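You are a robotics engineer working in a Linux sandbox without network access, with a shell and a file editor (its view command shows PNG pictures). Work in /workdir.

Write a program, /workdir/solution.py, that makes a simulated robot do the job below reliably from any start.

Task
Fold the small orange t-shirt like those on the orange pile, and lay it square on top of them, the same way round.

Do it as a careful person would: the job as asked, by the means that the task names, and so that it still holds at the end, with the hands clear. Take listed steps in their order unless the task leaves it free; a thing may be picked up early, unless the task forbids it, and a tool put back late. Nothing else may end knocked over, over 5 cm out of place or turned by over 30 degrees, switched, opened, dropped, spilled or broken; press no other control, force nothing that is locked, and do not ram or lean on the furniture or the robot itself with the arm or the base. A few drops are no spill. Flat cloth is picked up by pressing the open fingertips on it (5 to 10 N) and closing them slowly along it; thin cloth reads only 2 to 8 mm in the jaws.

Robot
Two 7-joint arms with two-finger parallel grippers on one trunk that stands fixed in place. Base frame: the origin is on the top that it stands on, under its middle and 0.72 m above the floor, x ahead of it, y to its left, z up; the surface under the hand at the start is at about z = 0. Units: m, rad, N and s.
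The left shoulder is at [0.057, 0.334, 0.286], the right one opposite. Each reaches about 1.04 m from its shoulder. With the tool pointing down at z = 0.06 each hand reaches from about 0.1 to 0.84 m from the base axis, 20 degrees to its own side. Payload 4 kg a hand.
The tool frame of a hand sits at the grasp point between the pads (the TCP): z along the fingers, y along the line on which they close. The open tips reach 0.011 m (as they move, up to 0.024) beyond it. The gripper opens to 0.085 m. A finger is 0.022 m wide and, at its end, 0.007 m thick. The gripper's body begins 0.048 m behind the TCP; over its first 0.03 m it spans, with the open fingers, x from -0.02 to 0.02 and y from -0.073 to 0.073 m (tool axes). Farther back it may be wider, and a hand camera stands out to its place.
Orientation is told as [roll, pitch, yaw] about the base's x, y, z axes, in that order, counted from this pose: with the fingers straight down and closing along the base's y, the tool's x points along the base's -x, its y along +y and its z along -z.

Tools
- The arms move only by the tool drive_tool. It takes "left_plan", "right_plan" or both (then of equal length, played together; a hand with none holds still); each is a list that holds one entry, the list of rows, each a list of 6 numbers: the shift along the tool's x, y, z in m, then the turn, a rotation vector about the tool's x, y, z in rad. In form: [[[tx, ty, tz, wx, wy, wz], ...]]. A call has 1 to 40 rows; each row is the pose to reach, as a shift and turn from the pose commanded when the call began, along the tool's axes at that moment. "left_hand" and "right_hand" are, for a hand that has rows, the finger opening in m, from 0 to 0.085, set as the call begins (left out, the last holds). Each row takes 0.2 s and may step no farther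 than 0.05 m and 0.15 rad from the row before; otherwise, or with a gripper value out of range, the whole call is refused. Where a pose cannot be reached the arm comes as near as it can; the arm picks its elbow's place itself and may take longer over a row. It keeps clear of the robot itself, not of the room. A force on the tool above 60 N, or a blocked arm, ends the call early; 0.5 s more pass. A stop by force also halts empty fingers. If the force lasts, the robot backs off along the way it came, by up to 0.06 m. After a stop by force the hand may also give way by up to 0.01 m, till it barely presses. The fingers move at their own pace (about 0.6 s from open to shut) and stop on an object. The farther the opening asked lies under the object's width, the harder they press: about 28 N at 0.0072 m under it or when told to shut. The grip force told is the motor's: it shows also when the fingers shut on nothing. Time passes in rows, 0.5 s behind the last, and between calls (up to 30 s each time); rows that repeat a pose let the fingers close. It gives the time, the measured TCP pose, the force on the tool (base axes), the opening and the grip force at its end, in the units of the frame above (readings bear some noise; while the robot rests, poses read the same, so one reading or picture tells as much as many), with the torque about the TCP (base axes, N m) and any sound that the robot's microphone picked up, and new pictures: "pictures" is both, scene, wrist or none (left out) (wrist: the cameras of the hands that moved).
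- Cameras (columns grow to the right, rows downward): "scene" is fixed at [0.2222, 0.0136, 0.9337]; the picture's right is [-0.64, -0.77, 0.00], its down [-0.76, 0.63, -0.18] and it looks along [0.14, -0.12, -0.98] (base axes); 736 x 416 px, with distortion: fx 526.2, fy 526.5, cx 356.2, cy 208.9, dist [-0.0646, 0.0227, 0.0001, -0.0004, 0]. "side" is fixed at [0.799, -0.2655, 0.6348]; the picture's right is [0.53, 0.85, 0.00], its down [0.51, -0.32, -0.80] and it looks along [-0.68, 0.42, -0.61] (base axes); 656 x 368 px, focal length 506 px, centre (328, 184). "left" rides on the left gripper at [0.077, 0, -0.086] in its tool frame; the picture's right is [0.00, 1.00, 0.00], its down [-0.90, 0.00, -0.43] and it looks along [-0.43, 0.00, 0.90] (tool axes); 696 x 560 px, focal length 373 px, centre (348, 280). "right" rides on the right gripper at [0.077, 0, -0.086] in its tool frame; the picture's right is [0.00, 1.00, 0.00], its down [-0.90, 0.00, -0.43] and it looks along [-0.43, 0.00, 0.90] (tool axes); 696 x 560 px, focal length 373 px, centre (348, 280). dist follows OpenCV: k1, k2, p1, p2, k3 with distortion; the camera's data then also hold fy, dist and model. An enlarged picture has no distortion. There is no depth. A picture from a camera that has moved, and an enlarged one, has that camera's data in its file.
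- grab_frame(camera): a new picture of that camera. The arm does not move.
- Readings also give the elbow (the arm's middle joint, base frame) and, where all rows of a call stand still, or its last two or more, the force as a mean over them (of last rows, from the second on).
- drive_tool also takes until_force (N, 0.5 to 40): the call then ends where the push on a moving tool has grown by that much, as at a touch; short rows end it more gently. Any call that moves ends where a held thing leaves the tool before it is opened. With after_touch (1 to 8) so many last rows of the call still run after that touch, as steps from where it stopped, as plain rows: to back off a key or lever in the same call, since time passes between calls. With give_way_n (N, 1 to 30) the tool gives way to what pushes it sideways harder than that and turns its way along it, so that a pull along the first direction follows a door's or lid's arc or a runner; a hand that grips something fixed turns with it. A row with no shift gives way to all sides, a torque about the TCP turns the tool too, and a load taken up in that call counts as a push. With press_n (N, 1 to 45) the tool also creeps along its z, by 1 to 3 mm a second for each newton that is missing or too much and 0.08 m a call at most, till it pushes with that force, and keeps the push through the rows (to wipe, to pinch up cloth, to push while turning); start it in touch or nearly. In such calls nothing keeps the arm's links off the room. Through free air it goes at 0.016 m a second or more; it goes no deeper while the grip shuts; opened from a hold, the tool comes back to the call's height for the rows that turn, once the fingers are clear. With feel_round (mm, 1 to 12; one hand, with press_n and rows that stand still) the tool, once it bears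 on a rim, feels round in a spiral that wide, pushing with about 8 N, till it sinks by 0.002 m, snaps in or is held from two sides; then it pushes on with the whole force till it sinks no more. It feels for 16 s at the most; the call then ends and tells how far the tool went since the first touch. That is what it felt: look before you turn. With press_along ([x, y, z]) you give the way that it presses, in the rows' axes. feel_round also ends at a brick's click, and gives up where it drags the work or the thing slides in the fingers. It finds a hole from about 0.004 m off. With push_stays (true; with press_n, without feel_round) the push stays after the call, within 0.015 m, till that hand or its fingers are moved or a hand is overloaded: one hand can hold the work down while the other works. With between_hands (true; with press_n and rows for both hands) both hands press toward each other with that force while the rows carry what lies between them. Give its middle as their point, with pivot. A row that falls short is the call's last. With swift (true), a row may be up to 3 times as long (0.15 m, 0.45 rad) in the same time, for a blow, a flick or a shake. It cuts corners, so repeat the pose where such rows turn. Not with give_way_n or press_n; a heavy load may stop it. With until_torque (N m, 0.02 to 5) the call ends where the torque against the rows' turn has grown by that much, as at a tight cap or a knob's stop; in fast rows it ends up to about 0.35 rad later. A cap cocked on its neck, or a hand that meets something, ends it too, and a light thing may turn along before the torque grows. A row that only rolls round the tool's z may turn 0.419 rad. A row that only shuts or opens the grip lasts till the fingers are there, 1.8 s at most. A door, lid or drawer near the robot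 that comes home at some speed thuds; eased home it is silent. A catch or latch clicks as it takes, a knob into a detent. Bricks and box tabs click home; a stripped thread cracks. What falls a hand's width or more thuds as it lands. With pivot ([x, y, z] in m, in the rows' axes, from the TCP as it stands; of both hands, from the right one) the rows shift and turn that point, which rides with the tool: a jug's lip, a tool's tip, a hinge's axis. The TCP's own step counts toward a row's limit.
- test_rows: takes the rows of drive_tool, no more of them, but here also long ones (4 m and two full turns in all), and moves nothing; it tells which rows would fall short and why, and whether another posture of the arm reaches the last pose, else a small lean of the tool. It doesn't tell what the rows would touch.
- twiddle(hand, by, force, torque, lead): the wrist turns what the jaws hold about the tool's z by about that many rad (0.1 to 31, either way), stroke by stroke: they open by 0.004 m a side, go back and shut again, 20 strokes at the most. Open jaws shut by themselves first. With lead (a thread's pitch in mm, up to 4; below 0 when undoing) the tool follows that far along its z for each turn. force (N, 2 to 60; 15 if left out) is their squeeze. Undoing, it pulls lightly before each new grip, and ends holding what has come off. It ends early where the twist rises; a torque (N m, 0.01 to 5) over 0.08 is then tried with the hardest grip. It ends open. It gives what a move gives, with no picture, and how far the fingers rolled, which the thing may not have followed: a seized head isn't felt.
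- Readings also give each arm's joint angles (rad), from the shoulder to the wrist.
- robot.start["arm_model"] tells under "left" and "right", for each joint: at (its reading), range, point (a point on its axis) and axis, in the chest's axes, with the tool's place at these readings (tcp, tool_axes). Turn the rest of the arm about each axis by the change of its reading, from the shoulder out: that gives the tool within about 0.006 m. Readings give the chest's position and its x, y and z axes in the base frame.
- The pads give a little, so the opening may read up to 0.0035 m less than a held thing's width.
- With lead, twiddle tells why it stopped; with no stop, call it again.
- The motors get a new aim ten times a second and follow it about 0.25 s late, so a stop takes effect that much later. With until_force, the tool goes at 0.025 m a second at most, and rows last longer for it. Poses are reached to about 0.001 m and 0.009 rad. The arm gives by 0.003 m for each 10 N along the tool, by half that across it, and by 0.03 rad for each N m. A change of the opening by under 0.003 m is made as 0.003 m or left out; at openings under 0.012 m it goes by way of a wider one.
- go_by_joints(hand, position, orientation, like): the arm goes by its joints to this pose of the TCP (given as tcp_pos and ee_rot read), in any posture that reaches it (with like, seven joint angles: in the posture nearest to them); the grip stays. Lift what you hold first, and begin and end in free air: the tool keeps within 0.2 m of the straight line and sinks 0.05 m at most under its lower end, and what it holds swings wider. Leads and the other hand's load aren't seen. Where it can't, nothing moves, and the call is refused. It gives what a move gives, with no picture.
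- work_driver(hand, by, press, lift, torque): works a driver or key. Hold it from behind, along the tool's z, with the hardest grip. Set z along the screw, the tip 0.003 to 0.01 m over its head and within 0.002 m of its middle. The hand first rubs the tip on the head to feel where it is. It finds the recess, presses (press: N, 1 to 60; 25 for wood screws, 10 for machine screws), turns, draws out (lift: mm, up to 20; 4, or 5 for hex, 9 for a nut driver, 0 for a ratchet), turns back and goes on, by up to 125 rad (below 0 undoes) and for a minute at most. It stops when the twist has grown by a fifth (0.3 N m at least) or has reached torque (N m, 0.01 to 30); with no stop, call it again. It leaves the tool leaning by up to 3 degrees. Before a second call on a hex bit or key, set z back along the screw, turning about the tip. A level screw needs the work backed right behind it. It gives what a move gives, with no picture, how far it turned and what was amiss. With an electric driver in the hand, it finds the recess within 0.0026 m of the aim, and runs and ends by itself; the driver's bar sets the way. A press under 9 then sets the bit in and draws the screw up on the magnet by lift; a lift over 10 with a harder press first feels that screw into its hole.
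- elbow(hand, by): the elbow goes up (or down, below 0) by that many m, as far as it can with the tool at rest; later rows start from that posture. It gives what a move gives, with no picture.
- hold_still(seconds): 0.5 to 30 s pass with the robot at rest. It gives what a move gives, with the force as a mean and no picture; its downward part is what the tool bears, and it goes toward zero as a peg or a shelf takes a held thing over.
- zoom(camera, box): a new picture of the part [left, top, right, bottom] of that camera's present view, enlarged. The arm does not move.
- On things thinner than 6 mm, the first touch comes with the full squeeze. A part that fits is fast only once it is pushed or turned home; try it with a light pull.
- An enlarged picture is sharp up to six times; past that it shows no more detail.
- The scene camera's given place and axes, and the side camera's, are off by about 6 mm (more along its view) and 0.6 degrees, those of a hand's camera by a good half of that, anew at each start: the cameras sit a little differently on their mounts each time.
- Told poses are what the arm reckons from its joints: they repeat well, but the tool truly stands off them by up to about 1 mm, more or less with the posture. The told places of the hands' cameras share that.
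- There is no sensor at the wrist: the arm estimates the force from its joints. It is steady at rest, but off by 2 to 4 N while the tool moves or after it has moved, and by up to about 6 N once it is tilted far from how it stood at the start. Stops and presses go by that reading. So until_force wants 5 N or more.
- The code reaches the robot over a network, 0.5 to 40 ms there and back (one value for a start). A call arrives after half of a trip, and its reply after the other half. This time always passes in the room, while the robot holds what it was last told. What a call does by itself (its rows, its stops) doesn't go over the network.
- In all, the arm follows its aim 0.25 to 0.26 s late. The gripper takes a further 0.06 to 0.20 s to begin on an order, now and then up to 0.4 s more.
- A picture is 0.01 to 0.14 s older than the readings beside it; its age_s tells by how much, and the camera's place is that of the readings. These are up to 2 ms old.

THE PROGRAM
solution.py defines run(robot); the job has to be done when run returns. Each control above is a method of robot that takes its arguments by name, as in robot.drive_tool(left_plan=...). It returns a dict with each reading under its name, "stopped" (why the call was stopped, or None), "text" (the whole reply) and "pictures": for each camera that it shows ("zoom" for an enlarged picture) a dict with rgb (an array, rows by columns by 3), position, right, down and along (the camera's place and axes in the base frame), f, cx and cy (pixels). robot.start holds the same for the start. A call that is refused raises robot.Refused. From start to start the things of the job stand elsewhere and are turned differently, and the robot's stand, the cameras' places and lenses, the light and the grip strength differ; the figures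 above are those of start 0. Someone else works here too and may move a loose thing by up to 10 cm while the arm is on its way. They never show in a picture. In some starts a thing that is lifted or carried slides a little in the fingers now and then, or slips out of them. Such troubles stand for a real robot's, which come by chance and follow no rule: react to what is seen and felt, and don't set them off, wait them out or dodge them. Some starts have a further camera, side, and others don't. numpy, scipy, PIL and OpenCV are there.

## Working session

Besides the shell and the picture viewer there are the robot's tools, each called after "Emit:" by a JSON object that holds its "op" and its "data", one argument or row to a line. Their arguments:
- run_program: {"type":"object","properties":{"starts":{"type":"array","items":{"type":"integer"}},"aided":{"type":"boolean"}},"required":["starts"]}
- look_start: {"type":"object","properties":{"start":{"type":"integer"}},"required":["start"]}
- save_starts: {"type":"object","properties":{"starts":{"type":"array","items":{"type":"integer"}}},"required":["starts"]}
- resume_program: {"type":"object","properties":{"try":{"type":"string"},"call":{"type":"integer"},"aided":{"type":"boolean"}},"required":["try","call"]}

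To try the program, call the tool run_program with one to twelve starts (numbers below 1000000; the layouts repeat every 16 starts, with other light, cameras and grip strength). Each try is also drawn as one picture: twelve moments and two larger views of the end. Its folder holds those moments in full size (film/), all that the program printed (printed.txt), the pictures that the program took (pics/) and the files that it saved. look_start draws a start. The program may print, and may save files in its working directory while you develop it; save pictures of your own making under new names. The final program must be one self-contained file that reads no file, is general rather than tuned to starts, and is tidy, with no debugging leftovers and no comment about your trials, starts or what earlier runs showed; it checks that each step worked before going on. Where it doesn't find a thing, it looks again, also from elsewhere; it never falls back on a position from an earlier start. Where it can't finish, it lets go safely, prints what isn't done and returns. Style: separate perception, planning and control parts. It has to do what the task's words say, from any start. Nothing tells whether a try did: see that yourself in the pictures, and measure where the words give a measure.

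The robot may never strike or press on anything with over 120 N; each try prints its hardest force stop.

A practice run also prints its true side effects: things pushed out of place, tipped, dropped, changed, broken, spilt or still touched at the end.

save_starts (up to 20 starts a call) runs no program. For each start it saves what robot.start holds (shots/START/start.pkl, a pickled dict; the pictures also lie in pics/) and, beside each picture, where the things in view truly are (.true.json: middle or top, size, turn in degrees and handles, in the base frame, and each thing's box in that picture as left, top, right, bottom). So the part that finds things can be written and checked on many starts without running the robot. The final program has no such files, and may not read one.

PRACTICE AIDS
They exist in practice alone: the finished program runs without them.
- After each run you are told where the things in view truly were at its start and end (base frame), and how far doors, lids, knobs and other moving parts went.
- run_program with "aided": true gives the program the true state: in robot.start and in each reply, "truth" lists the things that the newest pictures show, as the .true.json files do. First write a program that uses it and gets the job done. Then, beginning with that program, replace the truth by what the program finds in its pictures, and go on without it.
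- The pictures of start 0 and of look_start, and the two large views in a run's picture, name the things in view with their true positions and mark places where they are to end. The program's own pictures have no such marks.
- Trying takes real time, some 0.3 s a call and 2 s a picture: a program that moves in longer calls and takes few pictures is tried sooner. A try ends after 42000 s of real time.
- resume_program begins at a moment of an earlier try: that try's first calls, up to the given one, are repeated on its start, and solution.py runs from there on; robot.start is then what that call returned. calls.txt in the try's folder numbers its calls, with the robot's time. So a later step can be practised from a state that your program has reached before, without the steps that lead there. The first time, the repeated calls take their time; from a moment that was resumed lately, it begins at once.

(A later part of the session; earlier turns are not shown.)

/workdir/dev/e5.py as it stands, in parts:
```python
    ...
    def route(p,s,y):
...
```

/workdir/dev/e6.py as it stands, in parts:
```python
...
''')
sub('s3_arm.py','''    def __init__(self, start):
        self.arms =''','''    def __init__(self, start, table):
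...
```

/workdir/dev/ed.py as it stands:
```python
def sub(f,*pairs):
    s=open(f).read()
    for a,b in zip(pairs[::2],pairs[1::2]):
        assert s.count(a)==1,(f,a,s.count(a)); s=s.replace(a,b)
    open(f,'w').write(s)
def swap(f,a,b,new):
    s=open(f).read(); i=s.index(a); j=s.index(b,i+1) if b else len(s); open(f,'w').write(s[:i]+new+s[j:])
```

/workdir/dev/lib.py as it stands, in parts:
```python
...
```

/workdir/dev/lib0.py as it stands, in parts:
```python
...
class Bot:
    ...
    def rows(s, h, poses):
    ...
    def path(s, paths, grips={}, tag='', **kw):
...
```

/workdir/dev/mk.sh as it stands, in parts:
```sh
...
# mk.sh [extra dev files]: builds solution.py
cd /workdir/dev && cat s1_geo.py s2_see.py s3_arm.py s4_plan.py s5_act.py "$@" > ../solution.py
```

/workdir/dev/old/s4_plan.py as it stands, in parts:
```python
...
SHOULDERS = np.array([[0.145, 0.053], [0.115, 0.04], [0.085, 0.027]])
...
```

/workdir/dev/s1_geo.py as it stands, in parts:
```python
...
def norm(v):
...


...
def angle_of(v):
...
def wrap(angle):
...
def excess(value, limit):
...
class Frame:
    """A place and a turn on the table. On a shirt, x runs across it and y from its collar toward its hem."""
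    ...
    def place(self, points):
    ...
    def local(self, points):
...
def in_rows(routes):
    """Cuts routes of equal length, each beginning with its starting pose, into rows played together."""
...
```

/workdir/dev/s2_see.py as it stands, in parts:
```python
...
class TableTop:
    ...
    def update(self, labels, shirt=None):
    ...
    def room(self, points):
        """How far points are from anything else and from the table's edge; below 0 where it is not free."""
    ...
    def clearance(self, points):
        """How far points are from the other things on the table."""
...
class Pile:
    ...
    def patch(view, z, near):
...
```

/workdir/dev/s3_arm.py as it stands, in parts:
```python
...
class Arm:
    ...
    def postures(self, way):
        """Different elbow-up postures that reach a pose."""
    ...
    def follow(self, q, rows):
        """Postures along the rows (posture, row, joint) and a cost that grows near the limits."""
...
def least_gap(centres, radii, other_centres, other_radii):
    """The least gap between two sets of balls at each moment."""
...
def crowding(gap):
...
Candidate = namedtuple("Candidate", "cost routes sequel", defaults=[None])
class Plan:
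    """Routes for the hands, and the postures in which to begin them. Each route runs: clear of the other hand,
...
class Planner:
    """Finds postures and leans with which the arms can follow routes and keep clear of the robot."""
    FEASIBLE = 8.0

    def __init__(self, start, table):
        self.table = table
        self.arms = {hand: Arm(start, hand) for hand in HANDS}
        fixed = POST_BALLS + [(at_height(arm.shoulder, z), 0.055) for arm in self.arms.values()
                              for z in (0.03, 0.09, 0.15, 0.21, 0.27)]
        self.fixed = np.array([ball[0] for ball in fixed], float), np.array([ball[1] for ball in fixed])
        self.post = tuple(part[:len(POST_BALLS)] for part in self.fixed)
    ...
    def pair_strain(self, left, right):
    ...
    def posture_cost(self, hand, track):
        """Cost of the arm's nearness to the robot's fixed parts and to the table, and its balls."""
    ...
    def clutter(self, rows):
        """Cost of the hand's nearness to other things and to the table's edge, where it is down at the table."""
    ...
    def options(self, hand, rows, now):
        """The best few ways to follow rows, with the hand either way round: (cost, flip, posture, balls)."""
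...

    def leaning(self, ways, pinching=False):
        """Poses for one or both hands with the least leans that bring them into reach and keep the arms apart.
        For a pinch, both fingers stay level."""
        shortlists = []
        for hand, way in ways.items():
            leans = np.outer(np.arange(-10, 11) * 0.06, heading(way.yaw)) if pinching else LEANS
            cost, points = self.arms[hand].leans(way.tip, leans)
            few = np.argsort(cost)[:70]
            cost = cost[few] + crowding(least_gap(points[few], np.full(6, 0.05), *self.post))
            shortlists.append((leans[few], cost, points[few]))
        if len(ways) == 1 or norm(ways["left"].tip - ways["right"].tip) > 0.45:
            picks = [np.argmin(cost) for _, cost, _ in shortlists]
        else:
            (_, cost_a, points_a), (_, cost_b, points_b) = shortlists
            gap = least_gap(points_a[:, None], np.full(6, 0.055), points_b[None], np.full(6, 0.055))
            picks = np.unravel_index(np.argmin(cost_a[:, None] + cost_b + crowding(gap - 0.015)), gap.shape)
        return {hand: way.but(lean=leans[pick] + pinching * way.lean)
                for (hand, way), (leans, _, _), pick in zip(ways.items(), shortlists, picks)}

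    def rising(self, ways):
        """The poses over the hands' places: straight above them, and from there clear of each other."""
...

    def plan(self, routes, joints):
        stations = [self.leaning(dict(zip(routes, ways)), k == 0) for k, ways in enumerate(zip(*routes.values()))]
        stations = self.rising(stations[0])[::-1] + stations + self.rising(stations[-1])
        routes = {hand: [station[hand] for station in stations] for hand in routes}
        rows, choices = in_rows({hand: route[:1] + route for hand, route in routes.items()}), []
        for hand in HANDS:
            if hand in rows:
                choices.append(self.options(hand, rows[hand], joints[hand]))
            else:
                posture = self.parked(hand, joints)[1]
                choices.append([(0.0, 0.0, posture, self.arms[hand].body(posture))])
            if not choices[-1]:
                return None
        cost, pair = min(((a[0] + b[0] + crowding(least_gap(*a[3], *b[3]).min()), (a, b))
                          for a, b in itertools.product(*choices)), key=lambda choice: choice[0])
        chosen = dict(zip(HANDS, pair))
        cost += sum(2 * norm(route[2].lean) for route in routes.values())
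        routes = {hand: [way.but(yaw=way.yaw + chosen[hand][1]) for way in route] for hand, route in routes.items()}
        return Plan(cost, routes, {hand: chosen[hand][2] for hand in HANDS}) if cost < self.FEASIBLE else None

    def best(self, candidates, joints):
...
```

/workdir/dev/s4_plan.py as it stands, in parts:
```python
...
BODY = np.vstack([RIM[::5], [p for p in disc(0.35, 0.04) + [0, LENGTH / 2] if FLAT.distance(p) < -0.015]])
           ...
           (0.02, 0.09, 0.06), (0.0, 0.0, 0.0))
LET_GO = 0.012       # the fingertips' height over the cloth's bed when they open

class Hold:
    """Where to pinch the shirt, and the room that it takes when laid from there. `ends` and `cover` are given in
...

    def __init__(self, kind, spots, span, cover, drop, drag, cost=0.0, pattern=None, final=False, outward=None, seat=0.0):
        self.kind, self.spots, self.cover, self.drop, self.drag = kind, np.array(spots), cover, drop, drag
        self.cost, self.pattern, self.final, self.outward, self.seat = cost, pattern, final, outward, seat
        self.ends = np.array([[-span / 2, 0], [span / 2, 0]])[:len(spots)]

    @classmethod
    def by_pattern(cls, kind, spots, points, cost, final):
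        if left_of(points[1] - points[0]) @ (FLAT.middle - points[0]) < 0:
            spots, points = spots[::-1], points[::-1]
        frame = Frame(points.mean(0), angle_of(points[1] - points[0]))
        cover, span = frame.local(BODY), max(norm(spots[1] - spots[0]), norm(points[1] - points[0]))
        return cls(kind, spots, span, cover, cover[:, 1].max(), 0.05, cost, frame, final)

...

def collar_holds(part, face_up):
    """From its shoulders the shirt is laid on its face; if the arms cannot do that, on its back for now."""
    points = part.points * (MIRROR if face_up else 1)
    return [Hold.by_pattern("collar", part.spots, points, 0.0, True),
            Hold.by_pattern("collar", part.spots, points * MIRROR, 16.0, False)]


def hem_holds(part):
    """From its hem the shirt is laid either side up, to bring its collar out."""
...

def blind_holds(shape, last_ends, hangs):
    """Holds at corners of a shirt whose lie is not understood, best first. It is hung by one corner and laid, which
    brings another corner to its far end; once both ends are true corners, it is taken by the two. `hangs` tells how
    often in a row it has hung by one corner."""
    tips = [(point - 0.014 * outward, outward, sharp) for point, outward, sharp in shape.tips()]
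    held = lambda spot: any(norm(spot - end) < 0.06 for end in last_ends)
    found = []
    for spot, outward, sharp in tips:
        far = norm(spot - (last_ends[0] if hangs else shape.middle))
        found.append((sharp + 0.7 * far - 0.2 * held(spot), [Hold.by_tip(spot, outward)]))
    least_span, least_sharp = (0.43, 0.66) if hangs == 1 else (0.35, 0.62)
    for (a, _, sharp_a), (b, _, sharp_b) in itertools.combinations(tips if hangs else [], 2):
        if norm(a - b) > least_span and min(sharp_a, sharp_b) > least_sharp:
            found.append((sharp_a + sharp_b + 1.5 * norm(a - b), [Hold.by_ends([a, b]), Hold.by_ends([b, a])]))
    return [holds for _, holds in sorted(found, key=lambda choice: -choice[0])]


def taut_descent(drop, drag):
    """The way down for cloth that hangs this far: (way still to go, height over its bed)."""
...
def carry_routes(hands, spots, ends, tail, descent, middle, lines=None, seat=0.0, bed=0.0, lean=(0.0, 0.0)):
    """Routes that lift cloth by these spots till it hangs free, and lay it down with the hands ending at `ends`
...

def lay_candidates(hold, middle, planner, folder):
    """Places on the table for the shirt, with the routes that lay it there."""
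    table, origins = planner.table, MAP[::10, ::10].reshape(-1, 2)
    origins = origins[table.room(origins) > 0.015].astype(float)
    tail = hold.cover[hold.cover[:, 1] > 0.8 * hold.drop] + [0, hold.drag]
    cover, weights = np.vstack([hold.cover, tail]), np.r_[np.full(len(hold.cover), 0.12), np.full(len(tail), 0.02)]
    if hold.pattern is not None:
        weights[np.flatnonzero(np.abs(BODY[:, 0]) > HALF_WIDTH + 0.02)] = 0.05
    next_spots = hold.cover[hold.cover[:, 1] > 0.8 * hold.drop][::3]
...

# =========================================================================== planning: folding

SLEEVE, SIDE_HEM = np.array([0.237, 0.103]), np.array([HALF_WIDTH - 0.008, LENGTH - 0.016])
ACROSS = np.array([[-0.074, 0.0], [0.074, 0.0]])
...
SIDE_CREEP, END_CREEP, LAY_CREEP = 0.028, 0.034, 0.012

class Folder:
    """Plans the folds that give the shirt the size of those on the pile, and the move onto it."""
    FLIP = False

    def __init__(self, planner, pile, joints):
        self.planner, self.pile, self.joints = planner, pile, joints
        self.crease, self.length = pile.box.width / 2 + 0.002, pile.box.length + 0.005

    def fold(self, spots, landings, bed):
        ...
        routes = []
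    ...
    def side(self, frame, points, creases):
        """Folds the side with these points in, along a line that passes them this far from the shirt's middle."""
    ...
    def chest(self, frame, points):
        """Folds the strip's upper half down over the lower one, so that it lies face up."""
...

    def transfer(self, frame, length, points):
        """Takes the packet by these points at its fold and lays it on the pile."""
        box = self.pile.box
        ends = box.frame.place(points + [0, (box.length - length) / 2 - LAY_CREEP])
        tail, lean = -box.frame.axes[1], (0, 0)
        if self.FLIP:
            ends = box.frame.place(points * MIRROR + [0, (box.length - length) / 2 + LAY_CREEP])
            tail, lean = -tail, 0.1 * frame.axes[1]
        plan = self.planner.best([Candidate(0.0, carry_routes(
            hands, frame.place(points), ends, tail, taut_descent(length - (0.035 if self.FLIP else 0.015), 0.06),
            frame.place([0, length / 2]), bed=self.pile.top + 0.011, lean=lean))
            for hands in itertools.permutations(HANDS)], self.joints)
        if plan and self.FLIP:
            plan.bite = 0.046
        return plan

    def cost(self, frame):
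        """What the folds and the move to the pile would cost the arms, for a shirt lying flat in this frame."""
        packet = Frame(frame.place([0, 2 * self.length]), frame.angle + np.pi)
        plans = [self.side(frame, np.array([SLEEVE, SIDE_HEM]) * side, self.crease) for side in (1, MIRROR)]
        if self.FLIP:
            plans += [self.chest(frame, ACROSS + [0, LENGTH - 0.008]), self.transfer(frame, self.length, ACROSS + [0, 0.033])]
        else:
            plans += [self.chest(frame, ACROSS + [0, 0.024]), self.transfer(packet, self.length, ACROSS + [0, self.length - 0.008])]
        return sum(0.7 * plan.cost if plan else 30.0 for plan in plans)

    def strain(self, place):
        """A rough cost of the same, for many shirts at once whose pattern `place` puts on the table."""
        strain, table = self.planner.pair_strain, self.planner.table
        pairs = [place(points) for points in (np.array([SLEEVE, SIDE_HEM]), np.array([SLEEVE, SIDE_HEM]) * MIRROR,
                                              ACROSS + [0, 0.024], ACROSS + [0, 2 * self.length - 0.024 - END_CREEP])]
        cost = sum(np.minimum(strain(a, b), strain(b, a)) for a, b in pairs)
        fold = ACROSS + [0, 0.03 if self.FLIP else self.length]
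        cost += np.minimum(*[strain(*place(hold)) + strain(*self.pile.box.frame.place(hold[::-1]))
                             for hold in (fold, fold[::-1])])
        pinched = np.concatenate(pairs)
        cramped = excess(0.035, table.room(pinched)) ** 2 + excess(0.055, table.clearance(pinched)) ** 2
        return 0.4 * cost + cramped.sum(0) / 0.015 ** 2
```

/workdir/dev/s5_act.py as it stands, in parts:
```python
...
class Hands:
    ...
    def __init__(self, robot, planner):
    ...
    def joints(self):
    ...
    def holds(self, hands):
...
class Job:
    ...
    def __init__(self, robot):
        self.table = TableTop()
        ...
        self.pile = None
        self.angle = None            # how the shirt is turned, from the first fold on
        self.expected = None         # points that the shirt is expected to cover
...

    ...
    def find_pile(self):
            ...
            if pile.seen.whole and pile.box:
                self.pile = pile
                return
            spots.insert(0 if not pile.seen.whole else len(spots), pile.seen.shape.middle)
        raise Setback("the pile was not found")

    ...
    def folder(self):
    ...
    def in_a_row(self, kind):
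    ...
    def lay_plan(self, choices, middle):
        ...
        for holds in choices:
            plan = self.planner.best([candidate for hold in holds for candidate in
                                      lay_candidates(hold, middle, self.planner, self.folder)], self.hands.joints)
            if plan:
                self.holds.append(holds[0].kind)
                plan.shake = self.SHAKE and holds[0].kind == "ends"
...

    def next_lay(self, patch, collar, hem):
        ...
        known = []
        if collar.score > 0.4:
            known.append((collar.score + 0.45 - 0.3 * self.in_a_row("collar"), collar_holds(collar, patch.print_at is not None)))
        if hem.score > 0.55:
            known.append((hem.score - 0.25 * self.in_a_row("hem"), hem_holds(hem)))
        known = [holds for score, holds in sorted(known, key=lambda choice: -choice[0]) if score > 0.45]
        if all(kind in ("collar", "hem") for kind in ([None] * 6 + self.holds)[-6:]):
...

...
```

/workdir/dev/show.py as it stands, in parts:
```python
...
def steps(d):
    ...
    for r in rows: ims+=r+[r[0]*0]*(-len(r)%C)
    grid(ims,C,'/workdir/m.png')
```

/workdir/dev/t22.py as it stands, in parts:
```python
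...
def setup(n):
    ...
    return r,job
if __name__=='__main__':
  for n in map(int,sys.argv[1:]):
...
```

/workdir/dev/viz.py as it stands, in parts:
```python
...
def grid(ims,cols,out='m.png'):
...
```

```bash
cd /workdir/dev; export OMP_NUM_THREADS=1 OPENBLAS_NUM_THREADS=1; cat > t23.py <<'E'
from t22 import *
from show import steps
def real(n):
    """job with the true table map of a logged run where there is one"""
    r,job=setup(n); d=f'/workdir/runs/009_start{n}'
    S=steps(d)[0] if os.path.exists(d) else []
    if S:
        free=np.unpackbits(S[-1]['free'])[:650*900].reshape(650,900)>0; job.table.__init__(); job.table.update(np.where(free,TABLE,THING))
    return r,job
def why(P,routes,joints):
    st=[P.leaning(dict(zip(routes,ways)),k==0) for k,ways in enumerate(zip(*routes.values()))]
    st=P.rising(st[0])[::-1]+st+P.rising(st[-1]); routes={h:[s[h] for s in st] for h in routes}; rows=in_rows({h:r[:1]+r for h,r in routes.items()}); ch=[]
    for h in HANDS:
        o=P.options(h,rows[h],joints[h]); ch.append(o); txt=[]
        for flip in (0,np.pi):
            fl=[w.but(yaw=w.yaw+flip) for w in rows[h]]; q=P.arms[h].postures(fl[0])
            if len(q):
                tr,c=P.arms[h].follow(q,fl); e=P.posture_cost(h,tr)[0]; i=np.argmin(c+e); lim=P.arms[h].limits; room=np.minimum(tr[i]-lim[:,0],lim[:,1]-tr[i]); k,j=np.unravel_index(np.argmin(room),room.shape)
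                txt.append(f"{c[i]:.1f}+{e[i]:.1f}+{P.clutter(fl):.1f} q{j+1}:{room.min():.2f}@{k}/{len(fl)}")
        print('   ',h,len(o),txt)
    if all(ch):
        c,g=min(((a[0]+b[0]+crowding(least_gap(*a[3],*b[3]).min()),least_gap(*a[3],*b[3])) for a,b in itertools.product(*ch)),key=lambda x:x[0]); print('    pair %.1f gap %.3f@%d'%(c,g.min(),2*g.argmin()),'lean',[np.round([norm(w.lean) for w in r],1).tolist()[2::3] for r in routes.values()])
if __name__=='__main__':
    for n,a,o in ((0,0,(.26,-.26)),(0,180,(.28,.24)),(9,0,(.22,-.26)),(2,90,(.52,.1))):
        r,job=real(n); F=job.folder; f=Frame(o,np.radians(a)); pk=Frame(f.place([0,2*F.length]),f.angle+np.pi)
        pl=[F.side(f,np.array([SLEEVE,SIDE_HEM])*s,F.crease) for s in (1,MIRROR)]+[F.chest(f,ACROSS+[0,.024])]
        print(n,a,[p and round(p.cost,1) for p in pl])
        best=job.planner.best; job.planner.best=lambda c,j:[why(job.planner,x.routes,j) for x in c] and None
        F.transfer(pk,F.length,ACROSS+[0,F.length-.008])
    ims=[]
    for n in (15,9,2,5):
        r,job=real(n); im=np.repeat((job.table.to_rim>0)[...,None]*np.uint8(160),3,2); px=lambda p:((np.asarray(p)[...,:2]-MAP_CORNER)/CELL)[...,::-1].astype('i4')
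        cv2.polylines(im,[px(job.pile.box.rim())],True,(0,0,255),2); cv2.circle(im,tuple(px(job.pile.box.frame.origin).tolist()),6,(0,0,255),-1)
        for g in np.arange(-.8,.9,.2): cv2.line(im,*map(tuple,px([[g,-.9],[g,.9]]).tolist()),(0,90,0)); cv2.line(im,*map(tuple,px([[-.4,g],[.9,g]]).tolist()),(0,90,0))
        for s in (1,-1): cv2.circle(im,tuple(px([.057,s*.334]).tolist()),20,(255,0,0),2)
        ims.append(cv2.resize(np.ascontiguousarray(im[::-1,::-1][100:600,100:800]),None,fx=.6,fy=.6))
    grid(ims,4,'/workdir/m.png')
E
timeout 560 python t23.py
```

```text
0 0 [np.float64(0.4), np.float64(3.2), np.float64(3.6)]
    left 12 ['0.0+0.0+0.0 q6:0.36@29/48', '0.0+0.0+0.0 q6:0.44@29/48']
    right 6 ['53.1+52.2+0.0 q6:0.02@0/48', '0.0+0.0+0.0 q4:0.35@6/48']
    pair 10.3 gap -0.013@22 lean [[0.0, 0.0, 0.0, 0.0, 0.0, 0.0], [0.0, 0.1, 0.1, 0.1, 0.4, 0.3]]
    left 0 ['138.5+1.7+0.0 q6:0.02@27/73', '531.0+3.4+0.0 q7:0.02@18/73']
    right 6 ['645.7+18.9+0.0 q6:0.02@33/73', '0.0+0.3+0.0 q7:0.25@54/73']
0 180 [np.float64(8.1), np.float64(0.3), np.float64(2.4)]
    left 6 ['0.0+0.0+0.0 q4:0.45@6/45', '215.3+1.8+0.0 q6:0.02@25/45']
    right 12 ['0.0+0.0+0.0 q7:0.33@27/45', '0.0+0.0+0.0 q6:0.40@22/45']
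    pair 10.9 gap -0.014@20 lean [[0.0, 0.0, 0.0, 0.0, 0.0], [0.1, 0.0, 0.1, 0.2, 0.4]]
    left 6 ['57.2+1.0+0.0 q7:0.02@0/47', '0.0+0.0+0.0 q6:0.38@27/47']
    right 8 ['0.0+0.2+0.0 q4:0.31@9/47', '0.0+0.3+0.0 q4:0.30@9/47']
    pair 27.0 gap -0.037@30 lean [[0.0, 0.2, 0.6, 0.6, 0.8], [0.1, 0.1, 0.2, 0.1, 0.1]]
9 0 [np.float64(0.7), np.float64(4.9), None]
    left 12 ['0.0+0.0+0.0 q7:0.47@27/45', '0.0+0.0+0.0 q6:0.53@19/45']
    right 6 ['109.1+17.4+0.0 q7:0.02@36/45', '0.0+0.0+0.0 q4:0.31@6/45']
    pair 9.0 gap -0.010@2 lean [[0.0, 0.0, 0.0, 0.0, 0.0], [0.0, 0.1, 0.4, 0.3, 0.3]]
    left 6 ['0.0+0.0+0.0 q4:0.33@8/52', '0.0+16.5+0.0 q4:0.34@8/52']
    right 12 ['0.0+0.5+0.0 q6:0.47@17/52', '0.1+2.4+0.0 q7:0.24@51/52']
    pair 69.3 gap -0.074@28 lean [[0.0, 0.2, 1.0, 1.0, 1.0], [0.0, 0.0, 0.3, 0.3, 0.3]]
2 90 [None, np.float64(4.4), None]
    left 12 ['0.4+0.0+0.0 q4:0.13@6/40', '0.4+0.0+0.0 q4:0.12@6/40']
    right 12 ['0.0+0.0+0.0 q7:0.26@21/40', '0.0+0.0+0.0 q6:0.40@17/40']
    pair 0.8 gap 0.044@6 lean [[0.1, 0.0, 0.0, 0.0, 0.0], [0.1, 0.0, 0.3, 0.4, 0.4]]
    left 12 ['1.3+0.3+0.0 q1:0.02@24/51', '0.0+0.0+0.0 q4:0.43@16/51']
    right 0 ['7.5+0.7+0.0 q6:0.02@4/51', '8.2+1.3+0.0 q6:0.02@4/51']
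```

View /workdir/m.png

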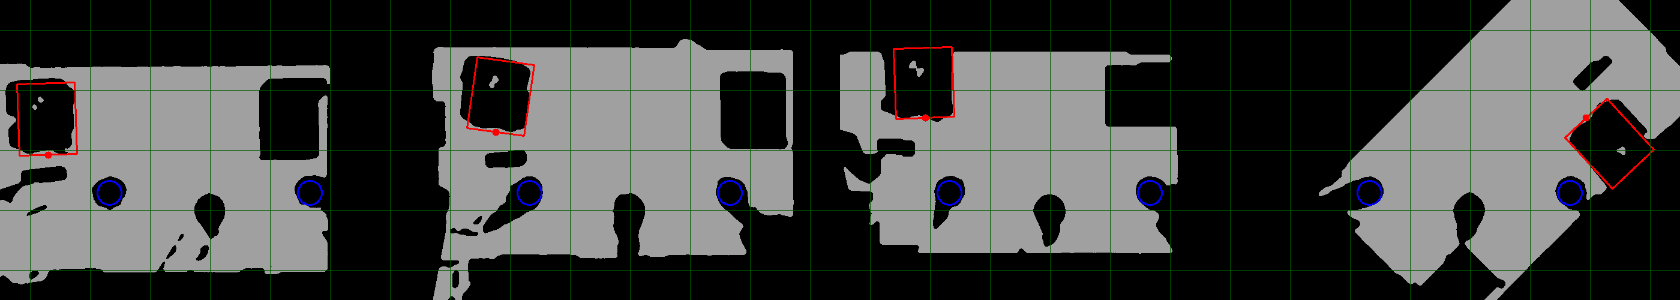

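```bash
cd /workdir/dev; export OMP_NUM_THREADS=1 OPENBLAS_NUM_THREADS=1; cat > e7.py <<'E'
from ed import *
# ---- planner: margin retry, limits
sub('s3_arm.py','def leaning(self, ways, pinching=False):','def leaning(self, ways, pinching=False, margin=0.015):','crowding(gap - 0.015)','crowding(gap - margin)',
'''    def plan(self, routes, joints):
        stations = [self.leaning(dict(zip(routes, ways)), k == 0) for k, ways in enumerate(zip(*routes.values()))]
''','''    def plan(self, routes, joints, margin=0.015):
        """The plan for these routes, or None. If the arms crowd each other, they are leant farther apart."""
        stations = [self.leaning(dict(zip(routes, ways)), k == 0, margin) for k, ways in enumerate(zip(*routes.values()))]
''',
'''        return Plan(cost, routes, {hand: chosen[hand][2] for hand in HANDS}) if cost < self.FEASIBLE else None
''','''        plans = [Plan(cost, turned, {hand: chosen[hand][2] for hand in HANDS})] * int(cost < self.FEASIBLE)
        if len(routes) == 2 and margin < 0.05 and 4 < crowding(least_gap(*pair[0][3], *pair[1][3]).min()) < 30:
            plans += filter(None, [self.plan(routes, joints, margin + 0.04)])
        return min(plans, key=lambda plan: plan.cost, default=None)
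''',
'''        routes = {hand: [station[hand] for station in stations] for hand in routes}
        rows, choices = in_rows({hand: route[:1] + route for hand, route in routes.items()}), []
''','''        leant = {hand: [station[hand] for station in stations] for hand in routes}
        rows, choices = in_rows({hand: route[:1] + route for hand, route in leant.items()}), []
''',
'for route in routes.values())\n        routes = {hand: [way.but(yaw=way.yaw + chosen[hand][1]) for way in route] for hand, route in routes.items()}',
'for route in leant.values())\n        turned = {hand: [way.but(yaw=way.yaw + chosen[hand][1]) for way in route] for hand, route in leant.items()}',
'FEASIBLE = 8.0','FEASIBLE = 10.0')
# ---- lays
swap('s4_plan.py','def collar_holds(','def blind_holds(','''def final_hold(collar, face_up):
    """The hold by the shoulders from which the shirt is laid on its face."""
    return Hold.by_pattern("collar", collar.spots, collar.points * (MIRROR if face_up else 1), True)


def passing_holds(kind, part):
    """Holds from which the shirt is laid either side up, to be taken by its shoulders next."""
    return [Hold.by_pattern(kind, part.spots, part.points * side, False) for side in (1, MIRROR)]


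''')
sub('s4_plan.py','drag, cost=0.0, pattern=None','drag, pattern=None','self.cost, self.pattern, self.final, self.outward, self.seat = cost, pattern','self.pattern, self.final, self.outward, self.seat = pattern',
'def by_pattern(cls, kind, spots, points, cost, final)','def by_pattern(cls, kind, spots, points, final)','0.05, cost, frame, final)','0.05, frame, final)',
'LET_GO = 0.012 ','SHOULDERS = np.array([[-0.14, 0.052], [0.14, 0.052]])\nLET_GO = 0.012 ')
swap('s4_plan.py','def lay_candidates(','# =========================================================================== planning: folding','''def free_origins(table):
    origins = MAP[::10, ::10].reshape(-1, 2)
    return origins[table.room(origins) > 0.015].astype(float)


def cramped(table, points):
    """A rough cost of pinching so near to the table's edge or to other things."""
    return (excess(0.035, table.room(points)) ** 2 + excess(0.055, table.clearance(points)) ** 2) / 0.014 ** 2


def overlap(table, points):
    """A rough cost of cloth coming to lie at these points."""
    return np.clip(1 - table.room(points) / 0.03, 0, 2.5) ** 2


def shoulder_cost(planner, spots, joints):
    """What it would cost to lift the shirt by these spots, with the hands either way round."""
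    plans = [planner.plan({hand: route[:3] for hand, route in carry_routes(
        hands, spots, spots, np.zeros(2), taut_descent(0.38, 0.0), spots.mean(0)).items()}, joints)
        for hands in itertools.permutations(HANDS)]
    return sum(0.4 * plan.cost if plan else 5.0 for plan in plans) + 10 * (not any(plans))


def lay_candidates(hold, middle, planner, joints, sites):
    """Places on the table for the shirt, with the routes that lay it there. A final lay goes to one of the sites."""
    table, far = planner.table, hold.cover[hold.cover[:, 1] > 0.8 * hold.drop]
    if hold.final:
        places = [(site.frame.angle + hold.pattern.angle, site.frame.place([hold.pattern.origin]), site.cost) for site in sites]
    else:
        places = [(angle, free_origins(table), 0.0) for angle in np.arange(24) * np.pi / 12]
    found = []
    for angle, origins, cost in places:
        turn = Frame((0, 0), angle)
        placed = lambda points: origins + turn.place(points)[:, None]
        ends, hung = placed(hold.ends), placed(hold.ends + [0, hold.drop + hold.drag])
        cost = cost + 0.02 * overlap(table, placed(far + [0, hold.drag])).sum(0)
        cost += (cramped(table, ends) + 0.5 * excess(0.12, table.room(ends))).sum(0)
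        if not hold.final:
            cost += 0.1 * overlap(table, placed(hold.cover)).sum(0)
        if hold.pattern is None:
            reach = np.minimum(*[planner.strain(hand, placed(far[::3])) for hand in HANDS])
            cost += np.minimum(6, reach + 0.3 * cramped(table, placed(far[::3]))).mean(0)
        elif not hold.final:
            shoulders = placed(hold.pattern.local(SHOULDERS))
            cost += (cramped(table, shoulders).sum(0) + 0.3 * overlap(table, placed(hold.pattern.local(COLLAR_RIM[::8]))).sum(0)
                     + sum(np.minimum(5, planner.pair_strain(*pair)) for pair in (shoulders, shoulders[::-1])))
        for hands in itertools.permutations(HANDS, len(hold.spots)):
            if len(hands) == 1:
                total = cost + sum(weight * planner.strain(hands[0], points[0])
                                   for weight, points in ((1, hold.spots), (1, ends), (0.5, hung)))
                lines = [(angle_of(hold.outward), angle_of(hold.outward) + wrap(angle + spin - angle_of(hold.outward)))
                         for spin in (np.pi / 2, np.pi)]
            else:
                left, right = hands.index("left"), hands.index("right")
                total = cost + sum(weight * planner.pair_strain(points[left], points[right])
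                                   for weight, points in ((1, hold.spots), (1, ends), (0.5, hung)))
                lines = [None]
            i, sequel = np.argmin(total), None
            if hold.pattern is not None and not hold.final:
                sequel = partial(shoulder_cost, planner, shoulders[:, i], joints)
            found += [Candidate(total[i] + (0.1 * abs(line[1] - line[0]) if line else 0),
                                carry_routes(hands, hold.spots, ends[:, i], turn.axes[1],
                                             taut_descent(hold.drop, hold.drag), middle, line, hold.seat), sequel)
                      for line in lines]
    return found


''')
swap('s4_plan.py','    def transfer(self',None,'''    def transfer(self, frame, length, points):
        """Takes the packet by these points at its fold and lays it on the pile; by one hand if two cannot."""
        box = self.pile.box
        ends = box.frame.place(points + [0, (box.length - length) / 2 - LAY_CREEP])
        tail, lean = -box.frame.axes[1], (0, 0)
        if self.FLIP:
            ends = box.frame.place(points * MIRROR + [0, (box.length - length) / 2 + LAY_CREEP])
            tail, lean = -tail, 0.1 * frame.axes[1]
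        routes = partial(carry_routes, tail=tail, descent=taut_descent(length - (0.035 if self.FLIP else 0.015), 0.06),
                         middle=frame.place([0, length / 2]), bed=self.pile.top + 0.011, lean=lean)
        spots, turn = frame.place(points), wrap(box.frame.angle - frame.angle)
        candidates = [Candidate(0.0, routes(hands, spots, ends)) for hands in itertools.permutations(HANDS)] * (not self.SINGLE)
        candidates += [Candidate(self.ONE_HAND, routes([hand], spots.mean(0)[None], ends.mean(0)[None],
                                                       lines=(frame.angle, frame.angle + turn)))
                       for hand in HANDS if not self.FLIP]
        plan = self.planner.best(candidates, self.joints)
        if plan and self.FLIP:
            plan.bite = 0.046
        return plan

    def cost(self, frame):
        """What the folds and the move to the pile would cost the arms, for a shirt lying flat in this frame."""
        packet = Frame(frame.place([0, 2 * self.length]), frame.angle + np.pi)
        steps = [partial(self.side, frame, np.array([SLEEVE, SIDE_HEM]) * side, self.crease) for side in (1, MIRROR)]
        if self.FLIP:
            steps += [partial(self.chest, frame, ACROSS + [0, LENGTH - 0.008]), partial(self.transfer, frame, self.length, ACROSS + [0, 0.033])]
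        else:
            steps += [partial(self.chest, frame, ACROSS + [0, 0.024]),
                      partial(self.transfer, packet, self.length, ACROSS + [0, self.length - 0.008])]
        cost = 0.0
        for step in steps:
            plan = step()
            if plan is None:
                return np.inf
            cost += plan.cost
        return cost

    def sites(self):
        """The best places at which to lay the shirt flat for folding."""
        table, strain, origins = self.planner.table, self.planner.pair_strain, free_origins(self.planner.table)
        pairs = (np.array([SLEEVE, SIDE_HEM]), np.array([SLEEVE, SIDE_HEM]) * MIRROR, ACROSS + [0, 0.024],
                 ACROSS + [0, 2 * self.length - 0.024 - END_CREEP])
        weights, rough = np.where(np.abs(BODY[:, 0]) > HALF_WIDTH + 0.02, 0.05, 0.12), []
        for angle in np.arange(24) * np.pi / 12:
            placed = lambda points: origins + Frame((0, 0), angle).place(points)[:, None]
            room = weights @ overlap(table, placed(BODY)) + 0.5 * cramped(table, placed(np.vstack(pairs))).sum(0)
            cost = room + 0.4 * sum(np.minimum(strain(a, b), strain(b, a)) for a, b in map(placed, pairs)) + 2 * np.cos(angle) ** 2
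            for _ in range(4):
                i = np.argmin(cost)
                rough.append((cost[i], room[i], Frame(origins[i], angle)))
                cost = np.where(norm(origins - origins[i]) < 0.04, np.inf, cost)
        found = []
        for cost, room, frame in sorted(rough, key=lambda place: place[0])[:60]:
            if len(found) > 11 or (len(found) > 3 and cost > min(site.cost for site in found) + 3):
                break
            found += [site for site in [Site(room + self.cost(frame), frame)] if np.isfinite(site.cost)]
        return found
''')
sub('s4_plan.py','    FLIP = False\n','    FLIP = SINGLE = False\n    ONE_HAND = 9.0       # what it costs to move the packet by one hand\n','class Folder:','Site = namedtuple("Site", "cost frame")\n\n\nclass Folder:')
sub('s5_act.py','''or not all(plans) \\
                or folder.cost(frame) > 12 + 4 * lenience:''','''or not all(plans) \\
                or folder.cost(frame) > min([site.cost for site in self.sites], default=0) + 10 + 6 * lenience:''',
'''            plan = self.planner.best([candidate for hold in holds for candidate in
                                      lay_candidates(hold, middle, self.planner, self.folder)], self.hands.joints)
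            if plan:
''','''            if holds[0].final and not self.sites:
                self.sites = self.folder.sites()
            plan = self.planner.best([candidate for hold in holds for candidate in lay_candidates(
                hold, middle, self.planner, self.hands.joints, self.sites)], self.hands.joints)
            if plan:
''',
'''        if collar.score > 0.4:
            known.append((collar.score + 0.45 - 0.3 * self.in_a_row("collar"), collar_holds(collar, patch.print_at is not None)))
        if hem.score > 0.55:
            known.append((hem.score - 0.25 * self.in_a_row("hem"), hem_holds(hem)))
''','''        if collar.score > np.interp(patch.shape.area, (0.05, 0.09), (0.75, 0.45)):
            score = collar.score + 0.5 - 0.3 * self.in_a_row("collar")
            known += [(score, [final_hold(collar, patch.print_at is not None)]), (score - 0.01, passing_holds("collar", collar))]
        if hem.score > np.interp(patch.shape.area, (0.05, 0.09), (0.75, 0.55)):
            known.append((hem.score - 0.25 * self.in_a_row("hem"), passing_holds("hem", hem)))
''',
'''        self.angle = None            # how''','''        self.sites = []              # the places at which the shirt can be folded
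        self.angle = None            # how''',
'''                self.pile = pile
                return
''','''                if self.pile and norm(pile.box.middle - self.pile.box.middle) > 0.03:
                    self.sites = []
                self.pile = pile
                return
''')
E
python e7.py; cat > t24.py <<'E'
from t23 import *
for n in map(int,sys.argv[1:]):
    r,job=real(n); Folder.ONE_HAND=100
    for flip,single in ((0,0),(0,1)):
        Folder.FLIP,Folder.SINGLE=flip,single; Folder.ONE_HAND=0 if single else 100; t=time.time(); S=sorted(job.folder.sites(),key=lambda s:s.cost)
        print(n,'one' if single else 'two','%.0fs'%(time.time()-t),len(S),*[f"{np.degrees(s.frame.angle):.0f}°{np.round(s.frame.origin,2)} {s.cost:.1f};" for s in S[:6]],flush=True)
E
(timeout 570 python t24.py 0 5 9 15 > /tmp/a.txt 2>&1 &  timeout 570 python t24.py 2 6 8 14 > /tmp/b.txt 2>&1; wait); cat /tmp/a.txt /tmp/b.txt
```

```text
0 two 42s 12 75°[ 0.6  -0.06] 2.6; 105°[ 0.6  -0.02] 3.3; 345°[ 0.32 -0.26] 3.5; 60°[ 0.58 -0.1 ] 7.7; 270°[0.12 0.  ] 101.9; 255°[0.14 0.  ] 102.5;
0 one 27s 12 270°[0.12 0.  ] 1.9; 75°[ 0.6  -0.06] 2.3; 255°[0.14 0.  ] 2.5; 345°[ 0.32 -0.26] 2.6; 105°[ 0.6  -0.02] 3.1; 270°[ 0.16 -0.04] 3.2;
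5 two 49s 12 135°[0.46 0.08] 10.2; 0°[ 0.2  -0.24] 16.5; 15°[ 0.28 -0.24] 17.2; 330°[ 0.22 -0.3 ] 19.8; 15°[ 0.24 -0.22] 20.2; 165°[0.34 0.14] 105.8;
5 one 35s 12 165°[0.34 0.14] 5.8; 150°[0.4  0.12] 5.9; 150°[0.44 0.1 ] 6.1; 150°[0.36 0.14] 6.4; 135°[0.46 0.08] 7.7; 225°[0.16 0.04] 8.7;
9 two 42s 12 0°[ 0.26 -0.22] 5.9; 180°[0.28 0.26] 7.9; 345°[ 0.24 -0.26] 8.4; 345°[ 0.18 -0.26] 9.3; 195°[0.18 0.26] 9.6; 195°[0.22 0.28] 9.7;
9 one 30s 12 0°[ 0.26 -0.22] 5.1; 180°[0.28 0.26] 7.0; 345°[ 0.24 -0.26] 7.5; 195°[0.18 0.26] 8.4; 345°[ 0.18 -0.26] 8.4; 195°[0.22 0.28] 8.9;
15 two 53s 6 45°[ 0.36 -0.08] 18.2; 15°[ 0.22 -0.14] 18.9; 30°[ 0.28 -0.12] 21.6; 345°[ 0.18 -0.06] 21.8; 210°[0.12 0.3 ] 23.7; 345°[ 0.2  -0.02] 119.0;
15 one 48s 6 15°[ 0.22 -0.14] 15.3; 345°[ 0.18 -0.06] 15.9; 45°[ 0.36 -0.08] 16.8; 345°[ 0.2  -0.02] 19.0; 30°[ 0.28 -0.12] 19.3; 210°[0.12 0.3 ] 20.9;
2 two 61s 12 15°[ 0.3  -0.16] 8.9; 30°[ 0.32 -0.16] 10.3; 45°[ 0.4  -0.06] 11.4; 30°[ 0.34 -0.12] 11.9; 195°[0.22 0.28] 12.1; 15°[ 0.26 -0.18] 12.9;
2 one 43s 10 45°[ 0.4  -0.06] 6.0; 15°[ 0.3  -0.16] 8.1; 30°[ 0.32 -0.16] 9.1; 120°[0.46 0.24] 9.9; 195°[0.22 0.28] 11.1; 30°[ 0.34 -0.12] 11.3;
6 two 43s 12 180°[0.3  0.22] 5.8; 45°[ 0.46 -0.08] 6.6; 0°[ 0.26 -0.24] 6.8; 195°[0.2  0.26] 9.4; 0°[ 0.22 -0.22] 10.1; 180°[0.26 0.24] 10.2;
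6 one 32s 12 270°[0.1 0. ] 4.2; 180°[0.3  0.22] 4.9; 45°[ 0.46 -0.08] 5.2; 0°[ 0.26 -0.24] 5.9; 270°[0.12 0.04] 7.3; 195°[0.2  0.26] 8.5;
8 two 45s 12 30°[ 0.36 -0.14] 6.7; 45°[ 0.48 -0.08] 7.8; 30°[ 0.38 -0.1 ] 7.9; 195°[0.2  0.26] 8.6; 45°[ 0.42 -0.06] 8.9; 180°[0.32 0.26] 10.7;
8 one 35s 12 45°[ 0.42 -0.06] 3.9; 270°[0.16 0.06] 4.1; 270°[ 0.16 -0.02] 4.6; 30°[ 0.36 -0.14] 6.0; 45°[ 0.48 -0.08] 6.6; 30°[ 0.38 -0.1 ] 7.5;
14 two 39s 12 0°[ 0.24 -0.22] 6.6; 30°[ 0.34 -0.16] 8.0; 195°[0.22 0.26] 9.1; 15°[ 0.3  -0.22] 12.0; 195°[0.18 0.28] 13.0; 15°[ 0.26 -0.22] 13.8;
14 one 28s 12 0°[ 0.24 -0.22] 5.8; 30°[ 0.34 -0.16] 7.3; 195°[0.22 0.26] 8.2; 15°[ 0.3  -0.22] 11.2; 15°[ 0.26 -0.22] 11.8; 195°[0.18 0.28] 12.1;
```

```bash
cd /workdir; ls dev; wc -l dev/s*.py
```

```text
c1.py
data.py
e1.py
e2.py
e3.py
e4.py
e5.py
e6.py
e7.py
ed.py
fake.py
fakerun.py
kin.py
lib.py
lib0.py
mk.sh
mont.py
old
op.py
p_ctl0.py
p_fit.py
p_head.py
p_kin.py
p_start.py
rl.py
s1_geo.py
s2_see.py
s3_arm.py
s4_plan.py
s5_act.py
show.py
sim.py
stack.py
t1.py
t10.py
t11.py
t12.py
t13.py
t14.py
t15.py
t16.py
t17.py
t18.py
t19.py
t2.py
t20.py
t21.py
t22.py
t23.py
t24.py
t3.py
t4.py
t5.py
t6.py
t7.py
t8.py
t9.py
tfit.py
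viz.py
wrap.py
  195 dev/s1_geo.py
  360 dev/s2_see.py
  339 dev/s3_arm.py
  276 dev/s4_plan.py
  406 dev/s5_act.py
   32 dev/show.py
  133 dev/sim.py
    3 dev/stack.py
 1744 total
```

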